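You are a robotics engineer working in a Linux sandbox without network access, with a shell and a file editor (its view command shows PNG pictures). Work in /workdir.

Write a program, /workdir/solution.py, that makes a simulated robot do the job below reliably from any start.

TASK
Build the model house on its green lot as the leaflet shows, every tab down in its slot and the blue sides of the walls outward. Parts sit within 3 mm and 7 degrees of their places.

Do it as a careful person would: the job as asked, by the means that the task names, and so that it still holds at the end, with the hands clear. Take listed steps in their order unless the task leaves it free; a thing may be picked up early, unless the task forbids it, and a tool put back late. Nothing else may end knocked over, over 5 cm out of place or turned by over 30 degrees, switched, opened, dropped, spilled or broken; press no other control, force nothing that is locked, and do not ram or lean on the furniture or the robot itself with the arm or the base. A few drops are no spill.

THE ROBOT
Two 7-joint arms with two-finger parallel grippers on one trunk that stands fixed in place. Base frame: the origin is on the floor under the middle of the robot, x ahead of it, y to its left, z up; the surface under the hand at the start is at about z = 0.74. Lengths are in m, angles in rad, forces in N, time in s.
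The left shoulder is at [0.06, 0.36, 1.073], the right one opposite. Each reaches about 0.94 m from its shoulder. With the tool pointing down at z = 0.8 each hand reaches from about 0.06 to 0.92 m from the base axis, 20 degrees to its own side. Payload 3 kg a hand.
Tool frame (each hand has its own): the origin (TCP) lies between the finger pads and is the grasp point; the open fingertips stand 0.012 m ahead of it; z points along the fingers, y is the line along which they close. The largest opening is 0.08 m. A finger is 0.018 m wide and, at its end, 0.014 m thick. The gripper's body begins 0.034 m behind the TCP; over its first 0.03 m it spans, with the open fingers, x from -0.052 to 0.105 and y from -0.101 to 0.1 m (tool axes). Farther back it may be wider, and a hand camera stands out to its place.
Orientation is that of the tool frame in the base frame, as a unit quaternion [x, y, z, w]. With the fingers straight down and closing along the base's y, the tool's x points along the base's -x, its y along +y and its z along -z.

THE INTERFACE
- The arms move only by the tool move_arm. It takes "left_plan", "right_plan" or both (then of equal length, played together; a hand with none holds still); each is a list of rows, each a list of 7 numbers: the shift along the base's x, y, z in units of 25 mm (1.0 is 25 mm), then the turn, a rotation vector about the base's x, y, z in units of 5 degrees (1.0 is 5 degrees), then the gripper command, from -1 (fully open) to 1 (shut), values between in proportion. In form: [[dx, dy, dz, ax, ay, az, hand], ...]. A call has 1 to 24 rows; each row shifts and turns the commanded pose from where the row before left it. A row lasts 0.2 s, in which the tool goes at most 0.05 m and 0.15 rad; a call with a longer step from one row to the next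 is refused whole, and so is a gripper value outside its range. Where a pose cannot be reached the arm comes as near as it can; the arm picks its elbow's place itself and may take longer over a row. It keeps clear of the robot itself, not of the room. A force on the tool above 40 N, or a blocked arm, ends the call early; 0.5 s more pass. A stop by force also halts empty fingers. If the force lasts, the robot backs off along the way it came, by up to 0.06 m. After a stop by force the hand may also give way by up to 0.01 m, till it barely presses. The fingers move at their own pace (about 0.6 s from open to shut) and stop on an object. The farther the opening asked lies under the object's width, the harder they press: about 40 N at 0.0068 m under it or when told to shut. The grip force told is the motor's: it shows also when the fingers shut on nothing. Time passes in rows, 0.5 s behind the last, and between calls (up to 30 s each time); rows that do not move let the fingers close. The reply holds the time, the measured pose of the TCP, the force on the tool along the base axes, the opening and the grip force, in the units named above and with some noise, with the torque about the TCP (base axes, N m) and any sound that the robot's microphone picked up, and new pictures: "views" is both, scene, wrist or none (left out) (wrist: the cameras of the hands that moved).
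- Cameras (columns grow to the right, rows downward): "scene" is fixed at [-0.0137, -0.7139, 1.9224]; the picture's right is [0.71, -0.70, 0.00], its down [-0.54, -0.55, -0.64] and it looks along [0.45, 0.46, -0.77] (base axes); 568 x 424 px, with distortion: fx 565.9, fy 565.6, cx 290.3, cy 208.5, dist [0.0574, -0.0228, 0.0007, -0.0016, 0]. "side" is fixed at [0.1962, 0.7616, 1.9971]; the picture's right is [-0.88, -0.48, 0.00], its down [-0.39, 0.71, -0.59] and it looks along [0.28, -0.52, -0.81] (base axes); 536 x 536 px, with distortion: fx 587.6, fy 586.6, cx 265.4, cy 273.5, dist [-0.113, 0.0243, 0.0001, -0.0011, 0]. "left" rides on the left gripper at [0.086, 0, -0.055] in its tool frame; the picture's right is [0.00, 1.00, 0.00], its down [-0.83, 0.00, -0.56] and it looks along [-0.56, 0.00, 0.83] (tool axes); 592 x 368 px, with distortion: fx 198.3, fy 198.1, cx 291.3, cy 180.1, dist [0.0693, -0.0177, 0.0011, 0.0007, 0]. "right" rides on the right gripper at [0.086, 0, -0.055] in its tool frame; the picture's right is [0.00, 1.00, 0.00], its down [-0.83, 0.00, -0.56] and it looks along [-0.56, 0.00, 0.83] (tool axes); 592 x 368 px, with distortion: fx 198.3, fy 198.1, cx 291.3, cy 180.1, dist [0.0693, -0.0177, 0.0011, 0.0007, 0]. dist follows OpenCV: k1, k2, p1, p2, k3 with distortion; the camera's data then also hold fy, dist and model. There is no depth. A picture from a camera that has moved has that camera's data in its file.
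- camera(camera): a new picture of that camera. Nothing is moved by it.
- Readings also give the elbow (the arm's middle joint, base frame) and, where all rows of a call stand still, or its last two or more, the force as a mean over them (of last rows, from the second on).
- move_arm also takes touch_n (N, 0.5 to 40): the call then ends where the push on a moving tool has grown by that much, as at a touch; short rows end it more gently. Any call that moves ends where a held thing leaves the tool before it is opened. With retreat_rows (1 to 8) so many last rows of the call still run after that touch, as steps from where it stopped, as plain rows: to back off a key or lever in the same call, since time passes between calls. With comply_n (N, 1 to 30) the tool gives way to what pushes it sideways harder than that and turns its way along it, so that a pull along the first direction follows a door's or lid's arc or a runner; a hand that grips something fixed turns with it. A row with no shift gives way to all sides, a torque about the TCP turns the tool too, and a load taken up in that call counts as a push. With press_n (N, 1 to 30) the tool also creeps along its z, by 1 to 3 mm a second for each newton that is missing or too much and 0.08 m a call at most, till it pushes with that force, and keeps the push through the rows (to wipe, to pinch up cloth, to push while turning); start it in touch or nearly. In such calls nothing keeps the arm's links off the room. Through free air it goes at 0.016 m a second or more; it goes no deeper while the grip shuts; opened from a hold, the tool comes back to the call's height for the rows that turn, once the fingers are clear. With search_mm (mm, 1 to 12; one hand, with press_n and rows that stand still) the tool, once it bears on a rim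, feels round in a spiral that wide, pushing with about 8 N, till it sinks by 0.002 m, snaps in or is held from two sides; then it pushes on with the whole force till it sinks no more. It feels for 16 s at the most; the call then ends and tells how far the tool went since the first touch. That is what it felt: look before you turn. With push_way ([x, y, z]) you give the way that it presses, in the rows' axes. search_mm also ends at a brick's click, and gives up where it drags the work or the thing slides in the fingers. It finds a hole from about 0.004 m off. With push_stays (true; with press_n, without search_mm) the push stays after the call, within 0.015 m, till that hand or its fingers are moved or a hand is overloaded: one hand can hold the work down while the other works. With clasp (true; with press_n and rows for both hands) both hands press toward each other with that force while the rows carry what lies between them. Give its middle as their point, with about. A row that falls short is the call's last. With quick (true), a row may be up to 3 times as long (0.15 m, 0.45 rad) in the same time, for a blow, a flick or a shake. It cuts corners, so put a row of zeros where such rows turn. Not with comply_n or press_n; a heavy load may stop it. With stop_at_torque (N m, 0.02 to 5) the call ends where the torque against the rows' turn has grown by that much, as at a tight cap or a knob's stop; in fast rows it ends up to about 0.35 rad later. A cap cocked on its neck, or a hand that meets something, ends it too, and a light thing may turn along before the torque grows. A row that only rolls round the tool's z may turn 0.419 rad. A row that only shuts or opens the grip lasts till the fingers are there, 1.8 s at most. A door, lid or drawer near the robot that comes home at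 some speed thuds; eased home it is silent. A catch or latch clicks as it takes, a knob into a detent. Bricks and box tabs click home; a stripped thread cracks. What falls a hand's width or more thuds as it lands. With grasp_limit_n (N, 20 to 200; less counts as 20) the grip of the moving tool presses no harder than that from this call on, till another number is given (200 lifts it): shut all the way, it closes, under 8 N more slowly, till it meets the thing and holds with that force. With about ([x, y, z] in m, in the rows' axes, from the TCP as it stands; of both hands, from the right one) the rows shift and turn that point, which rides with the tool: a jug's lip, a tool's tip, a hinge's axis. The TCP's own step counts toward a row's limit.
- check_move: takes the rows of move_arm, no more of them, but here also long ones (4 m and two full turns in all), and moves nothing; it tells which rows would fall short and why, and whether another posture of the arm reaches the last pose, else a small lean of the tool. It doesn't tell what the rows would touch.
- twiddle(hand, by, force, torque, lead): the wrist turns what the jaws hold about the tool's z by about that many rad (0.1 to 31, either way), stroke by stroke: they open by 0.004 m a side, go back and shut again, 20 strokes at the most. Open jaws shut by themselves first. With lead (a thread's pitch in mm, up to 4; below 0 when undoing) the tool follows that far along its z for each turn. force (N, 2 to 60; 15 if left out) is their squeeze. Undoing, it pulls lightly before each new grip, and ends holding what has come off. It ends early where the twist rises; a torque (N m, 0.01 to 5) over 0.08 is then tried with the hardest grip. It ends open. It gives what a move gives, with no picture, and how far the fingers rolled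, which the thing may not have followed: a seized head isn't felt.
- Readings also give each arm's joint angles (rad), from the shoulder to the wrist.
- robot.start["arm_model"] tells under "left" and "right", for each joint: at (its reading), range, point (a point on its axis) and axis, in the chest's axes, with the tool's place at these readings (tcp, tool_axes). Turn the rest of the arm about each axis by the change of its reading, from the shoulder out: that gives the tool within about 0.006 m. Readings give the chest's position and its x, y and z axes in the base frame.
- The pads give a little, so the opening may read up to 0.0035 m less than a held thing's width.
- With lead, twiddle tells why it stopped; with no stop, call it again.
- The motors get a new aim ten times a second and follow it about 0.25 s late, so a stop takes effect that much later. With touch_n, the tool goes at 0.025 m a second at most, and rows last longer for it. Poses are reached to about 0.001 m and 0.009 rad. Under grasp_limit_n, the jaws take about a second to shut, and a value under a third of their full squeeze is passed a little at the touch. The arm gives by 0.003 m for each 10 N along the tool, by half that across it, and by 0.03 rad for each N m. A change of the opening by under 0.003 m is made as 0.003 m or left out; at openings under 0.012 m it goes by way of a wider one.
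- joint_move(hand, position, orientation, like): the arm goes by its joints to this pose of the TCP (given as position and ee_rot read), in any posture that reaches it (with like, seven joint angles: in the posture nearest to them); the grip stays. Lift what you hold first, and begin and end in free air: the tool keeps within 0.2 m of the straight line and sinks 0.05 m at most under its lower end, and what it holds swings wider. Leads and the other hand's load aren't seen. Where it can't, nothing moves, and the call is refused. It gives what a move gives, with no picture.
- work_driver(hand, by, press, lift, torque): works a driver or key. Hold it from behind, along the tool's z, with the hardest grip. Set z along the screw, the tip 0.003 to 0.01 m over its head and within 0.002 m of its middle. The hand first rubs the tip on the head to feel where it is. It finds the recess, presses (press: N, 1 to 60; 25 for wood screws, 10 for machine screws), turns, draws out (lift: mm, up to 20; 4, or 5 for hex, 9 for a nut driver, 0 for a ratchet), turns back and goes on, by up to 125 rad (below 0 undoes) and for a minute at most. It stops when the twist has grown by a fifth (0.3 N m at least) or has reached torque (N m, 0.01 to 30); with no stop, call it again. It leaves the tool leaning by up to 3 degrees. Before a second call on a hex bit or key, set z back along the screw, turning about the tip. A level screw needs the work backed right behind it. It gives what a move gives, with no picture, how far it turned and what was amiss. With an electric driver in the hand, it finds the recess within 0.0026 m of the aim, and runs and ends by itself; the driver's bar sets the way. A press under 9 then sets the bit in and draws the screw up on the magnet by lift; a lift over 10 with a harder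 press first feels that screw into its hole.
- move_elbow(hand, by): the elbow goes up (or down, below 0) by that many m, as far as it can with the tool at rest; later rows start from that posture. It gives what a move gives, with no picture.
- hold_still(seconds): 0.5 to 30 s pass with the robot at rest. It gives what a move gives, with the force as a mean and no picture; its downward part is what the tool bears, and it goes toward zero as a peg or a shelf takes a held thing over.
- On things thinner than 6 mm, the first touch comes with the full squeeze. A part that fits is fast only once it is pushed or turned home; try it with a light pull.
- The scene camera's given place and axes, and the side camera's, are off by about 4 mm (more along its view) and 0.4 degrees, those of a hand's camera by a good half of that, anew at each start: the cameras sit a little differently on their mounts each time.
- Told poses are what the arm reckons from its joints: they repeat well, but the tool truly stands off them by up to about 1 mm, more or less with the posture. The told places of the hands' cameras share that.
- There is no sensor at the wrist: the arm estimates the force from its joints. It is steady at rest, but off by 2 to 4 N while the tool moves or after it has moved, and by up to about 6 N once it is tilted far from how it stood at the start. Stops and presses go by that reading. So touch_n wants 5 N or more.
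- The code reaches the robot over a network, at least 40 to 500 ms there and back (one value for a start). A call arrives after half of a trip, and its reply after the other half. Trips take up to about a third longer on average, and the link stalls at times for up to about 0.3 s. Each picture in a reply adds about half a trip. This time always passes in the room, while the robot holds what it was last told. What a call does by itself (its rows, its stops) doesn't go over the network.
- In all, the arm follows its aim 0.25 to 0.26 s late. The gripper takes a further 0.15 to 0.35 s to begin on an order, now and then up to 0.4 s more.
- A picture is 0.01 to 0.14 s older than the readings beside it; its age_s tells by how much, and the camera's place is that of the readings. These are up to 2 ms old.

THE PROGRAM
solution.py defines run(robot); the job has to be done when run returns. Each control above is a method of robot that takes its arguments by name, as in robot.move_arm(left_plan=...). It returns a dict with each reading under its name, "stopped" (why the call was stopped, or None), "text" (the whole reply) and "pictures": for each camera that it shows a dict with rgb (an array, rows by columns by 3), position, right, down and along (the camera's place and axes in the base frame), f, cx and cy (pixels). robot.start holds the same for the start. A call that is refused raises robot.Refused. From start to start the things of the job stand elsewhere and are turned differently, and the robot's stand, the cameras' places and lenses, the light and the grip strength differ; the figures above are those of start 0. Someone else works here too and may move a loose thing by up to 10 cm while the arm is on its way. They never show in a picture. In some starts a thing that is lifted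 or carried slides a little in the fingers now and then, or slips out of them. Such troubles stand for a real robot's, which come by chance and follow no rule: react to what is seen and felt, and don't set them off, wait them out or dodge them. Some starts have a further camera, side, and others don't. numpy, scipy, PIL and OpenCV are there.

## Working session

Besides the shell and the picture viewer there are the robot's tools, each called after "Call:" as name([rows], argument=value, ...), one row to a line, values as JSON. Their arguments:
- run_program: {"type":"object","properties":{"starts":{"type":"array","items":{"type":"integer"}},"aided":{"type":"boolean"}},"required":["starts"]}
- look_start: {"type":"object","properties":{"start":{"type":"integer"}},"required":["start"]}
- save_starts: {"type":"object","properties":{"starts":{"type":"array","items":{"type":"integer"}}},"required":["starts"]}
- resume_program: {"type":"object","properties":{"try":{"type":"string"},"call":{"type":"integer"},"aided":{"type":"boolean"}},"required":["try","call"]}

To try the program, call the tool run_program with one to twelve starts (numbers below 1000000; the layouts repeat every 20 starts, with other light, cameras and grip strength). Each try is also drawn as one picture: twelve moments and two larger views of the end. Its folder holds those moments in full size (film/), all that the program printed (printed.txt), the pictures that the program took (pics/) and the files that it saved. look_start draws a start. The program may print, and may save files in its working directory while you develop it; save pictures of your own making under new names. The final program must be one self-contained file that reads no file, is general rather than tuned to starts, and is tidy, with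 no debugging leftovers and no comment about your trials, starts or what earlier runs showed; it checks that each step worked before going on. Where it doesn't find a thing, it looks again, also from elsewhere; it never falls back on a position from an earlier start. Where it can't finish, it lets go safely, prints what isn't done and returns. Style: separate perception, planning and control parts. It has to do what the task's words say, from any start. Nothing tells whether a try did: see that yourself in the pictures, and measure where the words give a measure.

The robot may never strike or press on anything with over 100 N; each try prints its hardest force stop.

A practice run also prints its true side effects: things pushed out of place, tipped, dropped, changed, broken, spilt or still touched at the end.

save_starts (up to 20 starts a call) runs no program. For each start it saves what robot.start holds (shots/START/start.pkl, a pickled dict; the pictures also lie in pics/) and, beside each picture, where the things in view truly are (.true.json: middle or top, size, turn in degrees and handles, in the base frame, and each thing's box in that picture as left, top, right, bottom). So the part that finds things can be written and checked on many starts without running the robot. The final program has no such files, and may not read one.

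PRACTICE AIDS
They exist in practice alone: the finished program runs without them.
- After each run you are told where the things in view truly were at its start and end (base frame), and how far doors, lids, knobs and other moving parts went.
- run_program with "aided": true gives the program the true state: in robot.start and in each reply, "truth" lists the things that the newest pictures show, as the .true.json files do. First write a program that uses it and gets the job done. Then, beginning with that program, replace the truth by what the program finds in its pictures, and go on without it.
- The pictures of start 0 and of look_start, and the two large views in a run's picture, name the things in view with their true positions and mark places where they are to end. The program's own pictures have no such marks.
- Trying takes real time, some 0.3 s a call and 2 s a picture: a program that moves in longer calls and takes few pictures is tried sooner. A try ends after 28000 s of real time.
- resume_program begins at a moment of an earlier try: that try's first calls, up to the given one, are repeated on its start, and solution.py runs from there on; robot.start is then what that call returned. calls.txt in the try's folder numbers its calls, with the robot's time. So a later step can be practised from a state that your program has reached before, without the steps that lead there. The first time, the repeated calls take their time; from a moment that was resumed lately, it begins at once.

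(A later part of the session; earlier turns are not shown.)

```bash
cd /workdir; for f in runs/01[0-8]_*/log.txt; do grep -n -B3 "STOPPED.*held thing left" $f | grep -v "^--" | cut -c1-110 | sed "s|^|$(basename $(dirname $f)) |" | awk '{ $2=""; print }' | tail -n 400 | grep -v STOPPED | awk 'NR%3==0'; done | cut -c1-130 | head -50; cat dev/replay.py; sed -n 1,200p dev/fake.py
```

```text
011_start3  167 386 43 take w5.3 F[ 0.4 -1.4 0. ]
011_start6  83 176 26 insert right
012_start3  309 684 71 insert right
012_start6  214 436 39 insert left
012_start6  357 719 63 insert right
012_start6  447 916 82 insert left
014_start35  351 719 66 insert right
015_start57  319 675 48 take w13.6 F[-2. 1.3 -1.6]
015_start57  509 1106 79 feel left TOUCH left [ 2. -0.8 12.2] [ 0.1 -0.4 -0.1] F[-0.2 1.1 1.7] w16.8
016_start100  99 202 23 insert left
016_start103  213 490 46 insert left
016_start104  188 464 49 insert left
016_start104  225 561 56 hand_over left
016_start104  403 976 93 fit_with_lot part c1.5 e0.76 n5179 ok lot c2.7 e0.86 n41656 ok dlot [-0.4 -0.4 0.3] [ 0
016_start105  325 728 80 insert right
016_start105  373 831 87 insert right
016_start116  41 106 22 insert left
018_start108  253 515 60 insert left
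"""replay.py RUN: replays a recorded try through the current sources; use replay(run, stop_at) from scripts."""
import os,sys,pickle,types
os.environ['OMP_NUM_THREADS']=os.environ['OPENBLAS_NUM_THREADS']='1'
import cv2,numpy as np
class Stop(BaseException): pass
def records(run):
    f=open(f'/workdir/runs/{run}/rec.pkl','rb')
    while True:
        try: name,k,r=pickle.load(f)
        except EOFError: return
        r.setdefault('text','')
        for p in r["pictures"].values(): p["rgb"]=cv2.imdecode(p["rgb"],1)
        yield name,k,r
class Fake:
    class Refused(Exception): pass
    def __init__(s,run,stop): s.it=records(run); s.start=next(s.it)[2]; s.n=0; s.stop=stop
    def __getattr__(s,name):
        def call(**k):
            s.n+=1
            if s.n>s.stop: raise Stop
            n,kk,r=next(s.it,(None,)*3)
            if n!=name or set(kk)!=set(k): print('DIVERGED at',s.n,n,name); raise Stop
            return r
        return call
def module(run,own=True):
    m=types.ModuleType('m'); src=open(f'/workdir/runs/{run}/solution.py').read() if own else open('/workdir/dev/sol.py').read()+open('/workdir/dev/hooks.py').read()
    exec(compile(src,f'/workdir/runs/{run}/solution.py' if own else 'sol','exec'),m.__dict__); return m
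def replay(m,run,stop=10**9,log=None):
    try: m.run(Fake(run,stop),log or open(os.devnull,'w'))
    except Stop: pass
    return m._S.builder
if __name__=='__main__':
    replay(module(sys.argv[1],len(sys.argv)<3),sys.argv[1],log=sys.stdout)
"""fake.py layout[:droprate[:seed]] ... : kinematic stand-in for logic tests"""
import os,sys,pickle,types,time,copy
os.environ['OMP_NUM_THREADS']=os.environ['OPENBLAS_NUM_THREADS']='1'
m=types.ModuleType('m'); exec(compile(open('/workdir/dev/sol.py').read()+open('/workdir/dev/hooks.py').read(),'sol','exec'),m.__dict__)
globals().update({k:v for k,v in vars(m).items() if k[0]!='_' and k not in('print','run')})
Hand.shape=property(lambda h:h.arm.shape(h.tool,h.width)); Hand.slouch=0; Hand.unwind=lambda h:None
class Fake:
    class Refused(Exception): pass
    def __init__(s,lay,rate,seed):
        P,T=pickle.load(open(f'/workdir/dev/world{lay}.pkl','rb')); s.w=w=World(); vars(w.table).update(T); s.rate=rate; s.rng=np.random.default_rng(seed); s.drops=0
        for t,p in zip([w.stand,*w.bases,*w.parts],P): t.pose=p
        st=pickle.load(open('/workdir/shots/0/start.pkl','rb')); s.t=0; s.H=('left','right'); s.arm={h:Arm(h,st) for h in s.H}; s.warned=set()
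        s.tool={h:pose(Rotation.from_quat(st[h+'_ee_rot']).as_matrix(),st[h+'_position']) for h in s.H}; s.width={h:.08 for h in s.H}; s.held={}
        s.start=dict(st,**s.read())
    def read(s,stopped=None):
        r=dict(stopped=stopped,t=s.t,text='')
        for h in s.H: r.update({h+'_position':s.tool[h][:3,3].round(4).tolist(),h+'_ee_rot':Rotation.from_matrix(s.tool[h][:3,:3]).as_quat().round(3).tolist(),h+'_gripper_width':s.width[h],h+'_force':[0,0,0]})
        return r
    def warn(s,*a):
        if a[:3] not in s.warned: s.warned.add(a[:3]); m._log('FAKE',*a)
    def fall(s,p,spread):
        w=s.w; k=p.kind
        for _ in range(50):
            T=turn(EZ,s.rng.uniform(0,7))@k.rests[s.rng.integers(1,len(k.rests))]; T[:3,3]=p.middle+s.rng.normal(size=3)*spread-apply(T,k.body.middle)
            T=Relief(w.known(p),w.table).rest(k,T[None])[0]; low=lowest(k,T)-w.table.height
            if low<1e-3 or abs(low-LOT_HEIGHT)<1e-3 and (np.abs(apply(inverse(w.lot.pose)@T,k.body.middle))[:2]<(.14,.1)).all(): break
        p.pose=T; m._log('FAKE fell',k.name,p.middle.round(3)*1e3)
    def grip(s,h,o):
        if h in s.held:
            if o>s.width[h]:
                p=s.held.pop(h)[0]; s.width[h]=o
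                if any(q is p for q,_ in s.held.values()): return
                seats=[nearest_twin(p.kind,s.w.lot.pose@at,p.pose) for k,at,_ in LEAFLET_STEPS if k is p.kind]; seat=min(seats,key=lambda T:distance_between(T,p.pose))
                if distance_between(seat,p.pose)<.007: m._log('FAKE seated',m._six(difference(p.pose,seat))); p.pose=seat
                elif lowest(p.kind,p.pose)-s.w.table.height>.004: s.warn('let go high',p.kind.name,s.t); s.fall(p,.02)
                else: p.pose=rested_pose(p,s.w.table)
            return
        if o<s.width[h]-.002:
            for p in s.w.parts:
                q=apply(inverse(s.tool[h])@p.pose,np.vstack([p.kind.skin.point,p.kind.body.wire])); q=q[(abs(q[:,0])<.009)&(abs(q[:,2]-.002)<.01)&(abs(q[:,1])<s.width[h]/2)]
                if len(q)>2 and np.ptp(q[:,1])>o:
                    p.pose=s.tool[h]@shift(0,-(q[:,1].max()+q[:,1].min())/2,0)@inverse(s.tool[h])@p.pose; s.held[h]=p,inverse(s.tool[h])@p.pose; s.width[h]=np.ptp(q[:,1]); return
        s.width[h]=o
    def move_arm(s,touch_n=None,press_n=None,**k):
        plans={h:k[h+'_plan'] for h in s.H if h+'_plan' in k}; s.t+=.6
        for n in range(len(next(iter(plans.values())))):
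            s.t+=.2
            for h,rows in plans.items():
                r=np.array(rows[n]); step=np.r_[r[:3]*.025,r[3:6]*5*DEG]; assert np.linalg.norm(step[:3])<=.05 and np.linalg.norm(step[3:])<=.15 and len(rows)<=24,step
                T=nudge(s.tool[h],step+(n==0)*step.any()*np.r_[s.rng.normal(size=3)*2e-4,0,0,0]); s.grip(h,(1-r[6])*.04); p=None
                if h in s.held:
                    p,g=s.held[h]; q=inverse(s.w.lot.pose)@T@g
                    if touch_n and step[2]<0 and q[2,2]>.9 and q[2,3]<0 and abs(q[0,3])<.15 and abs(q[1,3])<.1: return s.read('as much as was asked')
                    p.pose=T@g
                    if not touch_n and s.drops<3 and s.rng.random()<s.rate*np.linalg.norm(step[:3])/.4:
                        s.drops+=1; del s.held[h]; s.width[h]=0; s.fall(p,.06); return s.read('(%s hand): the held thing left the tool'%h)
                if touch_n and not p and s.width[h]<.002 and abs(step[2])<1e-3:
                    for q in s.w.parts:
                        if any(gap(f.kind.body,f.pose,q.kind.body,q.pose,.002)<0 for f in fingers(T,0)): q.pose=shift(step[:2],0)@q.pose
                s.tool[h]=T; o=s.H[h=='left']; shape=s.arm[h].shape(T,s.width[h])
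                if not np.isfinite(s.arm[h].strain(T)): s.warn('strain',h,round(s.t,-1))
                for a in shape+([p] if p and not touch_n and step.any() else []):
                    for b in s.w.known(p)+s.arm[o].shape(s.tool[o],s.width[o]):
                        if np.linalg.norm(a.middle-b.middle)<a.kind.body.radius+b.kind.body.radius and (d:=gap(a.kind.body,a.pose,b.kind.body,b.pose,.002))<-.0015: s.warn('hit',a.kind.name,b.kind.name,m._mm(d))
        return s.read()
    def camera(s,camera):
        h=camera; cam=s.tool[h]@CAMERA_ON_TOOL; v=View.__new__(View); v.told=cam; v.eye=Eye(); v.slack=np.eye(4); v.table=s.w.table
        v.focal,v.centre,v.size=396.,np.array([582.1,359.7]),np.array([1184,736]); o=s.H[h=='left']
        c=v.bare_table().draw(s.w.known()+fingers(s.tool[h],s.width[h])+s.arm[o].shape(s.tool[o],s.width[o]),cam)
        gy,gx=np.gradient(c.nearness); X,Y=np.meshgrid(np.arange(1184)-582.1,np.arange(736)-359.7); N=unit(np.dstack([gx*396,gy*396,c.nearness-gx*X-gy*Y]))@cam[:3,:3].T
        tones=PAINT_TONES.copy(); tones[0]=(.5,.45,.4); rgb=(tones[c.paint]*150*(.72-N@(.1,.15,.28))[...,None]-8).astype(np.float32)
        rgb=cv2.GaussianBlur(cv2.resize(rgb,(592,368),interpolation=cv2.INTER_AREA),(0,0),.6); s.t+=.3
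        rgb=np.clip(rgb+s.rng.normal(size=rgb.shape)*1.5,0,255).astype(np.uint8)
        truth=[dict(name=t.kind.name,centre=t.middle) for t in s.w.known()]
        return dict(stopped=None,truth=truth,pictures={h:dict(rgb=rgb,position=cam[:3,3],right=cam[:3,0],down=cam[:3,1],along=cam[:3,2],f=198.,cx=291.3,cy=180.1)})
for a in sys.argv[1:]:
    lay,rate,seed=(a.split(':')+['0','0'])[:3]; m._S.n=0; f=Fake(lay,float(rate),int(seed)); print('==',a); m.run(f,open(f'/tmp/fake{a.replace(":","_")}.txt','w'))
    print('truly unseated',[p.kind.name for p in f.w.parts if min(distance_between(f.w.lot.pose@at,p.pose) for k,at,_ in LEAFLET_STEPS if k is p.kind)>.001])
```

```bash
cd /workdir; cp -r src /tmp/src_021; cat dev/ed.py; cat dev/par.sh; sed -n 650,775p src/d_planning.py; grep -n "vars(" dev/*.py | cut -c1-120
```

```text
def sub(f,a,b,n=1):
    f='/workdir/src/'+{'a':'a_geometry','b':'b_kit','c':'c_perception','d':'d_planning','e':'e_control','f':'f_job','h':'../dev/hooks'}[f]+'.py'
    s=open(f).read(); assert s.count(a)==n,(f,a[:60],s.count(a)); open(f,'w').write(s.replace(a,b))
def span(f,a,z,b):
    """replace from the start of a up to (not including) z"""
    f='/workdir/src/'+{'a':'a_geometry','b':'b_kit','c':'c_perception','d':'d_planning','e':'e_control','f':'f_job','h':'../dev/hooks'}[f]+'.py'
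    s=open(f).read(); assert s.count(a)==1,(f,a,s.count(a)); i=s.index(a); j=s.index(z,i+1) if z else len(s); open(f,'w').write(s[:i]+b+s[j:])
#!/bin/bash
# par.sh script args... : splits args over 2 procs
export OMP_NUM_THREADS=1 OPENBLAS_NUM_THREADS=1
s=$1; shift; a=("$@"); n=$(( (${#a[@]}+1)/2 ))
python $s ${a[@]:0:$n} > /tmp/a.txt 2>&1 & python $s ${a[@]:$n} > /tmp/b.txt 2>&1; wait; cat /tmp/a.txt /tmp/b.txt

    def __init__(self, arm, load, scene, start, goal, openings):
        self.arm, self.load, self.scene, self.ends, self.openings = arm, load, scene, (start, goal), openings
        self.end_rooms = [scene.room(self.movers(end, opening), 0.01, -1) for end, opening in zip(self.ends, openings)]

    def movers(self, tool, opening):
        return self.arm.shape(tool, opening) + ([Thing(self.load.kind, tool @ self.load.pose)] if self.load else [])

    def clear(self, tools, opening, wanted):
        return all(self.scene.room(self.movers(tool, opening), max(wanted, 0), wanted) >= wanted for tool in tools)

    def slacks(self, wanted):
        """The room asked for near each end: about what is wanted, or what the end itself has."""
        return np.minimum(self.end_rooms, wanted) - 2 * MM

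    def plan(self):
        """The roomiest kind of route that there is, or None."""
        cruises = (0.012, 0.004) if self.load else (0.022, 0.006)
        routes = (self.overhead(wanted, self.slacks(beside)) for beside in (7 * MM, 2 * MM) for wanted in cruises)
        return (separation(*self.ends) < 0.08 and self.winding(0) or next(filter(None, routes), None)
                or self.winding(600))

    def overhead(self, wanted, slacks):
        """The lowest way back and up, across, then down and in."""
        def legs(*stops):
            return [between(a, b, 0.01, 0.1) for a, b in zip(stops, stops[1:]) if distance_between(a, b) > 1e-6]

        (start, goal), (opening, new_opening), arm = self.ends, self.openings, self.arm
        feet = [[end] + [backed(end, back) for back in (0.05, 0.1) if np.isfinite(arm.strain(backed(end, back)))]
                for end in self.ends]
        far, strained = np.linalg.norm((goal - start)[:2, 3]) > 0.05, np.isinf(arm.strain(start))
        bottom = max(min(start[2, 3], goal[2, 3]), self.scene.floor + (0.12 if far and not self.load else 0))
        for first, last in [self.ends] if self.load else itertools.product(*feet):
            for height in np.arange(bottom, self.scene.floor + 0.42, 0.02):
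                up, over = arm.raised(first, height), arm.raised(last, height)
                across = [up, *arm.sweep(up, over)]
                if (np.isfinite(arm.strain(np.array(across[len(across) // 4 * strained:]))).all()
                        and self.clear(across[::-1], new_opening, wanted)):
                    out, down = legs(start, first, up), legs(over, last, goal)
                    if (self.clear(sum(out, []), opening, slacks[0])
                            and self.clear(sum(down, []), new_opening, slacks[1])):
                        return out, [across[1:], *down]
                    break
        return None

    def winding(self, tries):
        """A straight way, or else one found by growing a tree of free steps from each end."""
        slacks = self.slacks(2 * MM)
        early = self.clear(self.ends[:1], self.openings[1], slacks[0])
        opening = self.openings[1 if early else 0]

        def fits(tool):
            apart = np.array([separation(tool, end) for end in self.ends])
            wanted = min(0.01, *(slacks + 0.15 * apart))
            return (apart.min() < 0.03 or np.isfinite(self.arm.strain(tool))) and self.clear([tool], opening, wanted)

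        def steps(a, b):
            return list(itertools.takewhile(fits, between(a, b, 0.008, 0.06)))

        def joins(a, b):
            return all(map(fits, between(a, b, 0.008, 0.06)))

        def grow(tree, target):
            branch = min(tree, key=lambda corners: separation(corners[-1], target))
            tree.append(branch + steps(branch[-1], target)[-1:])
            return tree[-1]

        rng, trees = np.random.default_rng(0), [[[end]] for end in self.ends]
        corners = list(self.ends) if joins(*self.ends) else None
        for side in np.arange(tries) % 2:
            if corners:
                break
            root = trees[side][rng.integers(len(trees[side]))][-1]
            stray = (rng.normal(size=6) * (1, 1, 1, 4, 4, 4) + (0, 0, 0.5, 0, 0, 0)) * rng.choice([0.02, 0.05, 0.12])
            near = grow(trees[side], nudge(root, stray))
            far = grow(trees[1 - side], near[-1])
            if separation(near[-1], far[-1]) < 1e-5:
                corners = (near + far[-2::-1])[::1 - 2 * side]
        if not corners:
            return None
        legs, k = [], 0
        while k < len(corners) - 1:
            k = next((n for n in range(len(corners) - 1, k + 1, -1) if joins(corners[k], corners[n])), k + 1)
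            legs.append([corners[k]])
        return ([], legs) if early else (legs, [])


def camera_tool(position, yaw, pitch):
    """The tool pose that puts the camera here, heading along yaw and pitched this far up from straight down."""
    axes = np.array([[0, 1, 0], [1, 0, 0], [0, 0, -1.0]]).T
    return shift(position) @ turn(EZ, yaw) @ turn(EY, -pitch) @ pose(axes) @ inverse(CAMERA_ON_TOOL)


@lru_cache(None)
def sight_poses():
    """Lines of sight onto the origin, and tool poses with the camera at the origin that look along them."""
    lines, tools, askew = [], [], []
    for azimuth, elevation, aside in itertools.product(np.arange(0, 360, 15) * DEG,
                                                       np.array([24, 36, 48, 60, 74]) * DEG,
                                                       (-28 * DEG, 0, 28 * DEG)):
        lines.append(np.r_[np.cos(elevation) * np.array([np.cos(azimuth), np.sin(azimuth)]), -np.sin(elevation)])
        tools.append(camera_tool(np.zeros(3), azimuth + aside, 104 * DEG - elevation))
        askew.append(abs(aside))
    return np.array(lines), np.array(tools), np.array(askew)


def plan_view(arm, start, points, distance, scene, screens, avoid=(), elevation=50, room=0.025, along=None):
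    """A tool pose from which the camera sees these points, unlike the lines to avoid and much `along` an axis."""
    lines, tools, askew = [np.concatenate([array] * 3) for array in sight_poses()]
    ranges = np.repeat(distance * np.array([1, 1.18, 1.4]), len(lines) // 3)
    eyes = points.mean(0) - ranges[:, None] * lines
    tools[:, :3, 3] += eyes
    costs = (arm.strain(tools) + askew + 2 * (ranges / distance - 1)
             + (np.arcsin(-lines[:, 2]) / DEG - elevation) ** 2 / 900
             + np.linalg.norm(tools[:, :3, 3] - start[:3, 3], axis=1)
             + 0.1 * (3 - (tools * start)[:, :3, :3].sum((1, 2))))
    for line in avoid:
        costs += 3 * np.exp(-(np.arccos(np.clip(lines @ line, -1, 1)) / (35 * DEG)) ** 2)
    if along is not None:
        costs += 6 * np.maximum(0.7 - np.abs(lines @ along), 0)

    def plans():
        for k, in in_order(costs, 600):
            if scene.room(arm.shape(tools[k], WIDEST), room, room) >= room:
                yield SimpleNamespace(arm=arm, tool=tools[k],
                                      cost=costs[k] + 5 * screens.hidden(points, eyes[k]).mean())
dev/data.py:57:    P,T=pickle.load(open(f'/workdir/dev/world{s}.pkl','rb')); w=World(); vars(w.table).update(T)
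dev/fake.py:5:globals().update({k:v for k,v in vars(m).items() if k[0]!='_' and k not in('print','run')})
dev/fake.py:10:        P,T=pickle.load(open(f'/workdir/dev/world{lay}.pkl','rb')); s.w=w=World(); vars(w.table).update(T
dev/mkw.py:5:        W=b.world; pickle.dump(([t.pose for t in [W.stand,*W.bases,*W.parts]],dict(vars(W.table))),open(f'/
dev/mkworld.py:13:    pickle.dump(([t.pose for t in [w.stand,*w.bases,*w.parts]],vars(w.table)),open(f'/workdir/dev/worl
dev/resume.py:15:    b.rig.call('hold_still', seconds=0.5); W = b.world; vars(W.table).update(_R['table'])
dev/route.py:2:st=pickle.load(open('/workdir/shots/0/start.pkl','rb')); K={k.name:k for k in vars(sol).values() if isins
dev/see.py:13:                    S[s.n]=dict(poses=[t.pose for t in [W.stand,*W.bases,*W.parts]],table=dict(vars(W.tabl
dev/see.py:23:    S=states(run,0)[n]; w=World(); vars(w.table).update(S['table'])
dev/t23.py:6:    kind,S,start,rd,pics=pickle.load(open(f,'rb')); w=World(); vars(w.table).update(S['table'])
dev/t30.py:6:    P,T=pickle.load(open(f'/workdir/dev/world{lay}.pkl','rb')); w=World(); vars(w.table).update(T)
dev/t6.py:5:a=arms['left']; print({k:v for k,v in vars(a).items()})
```

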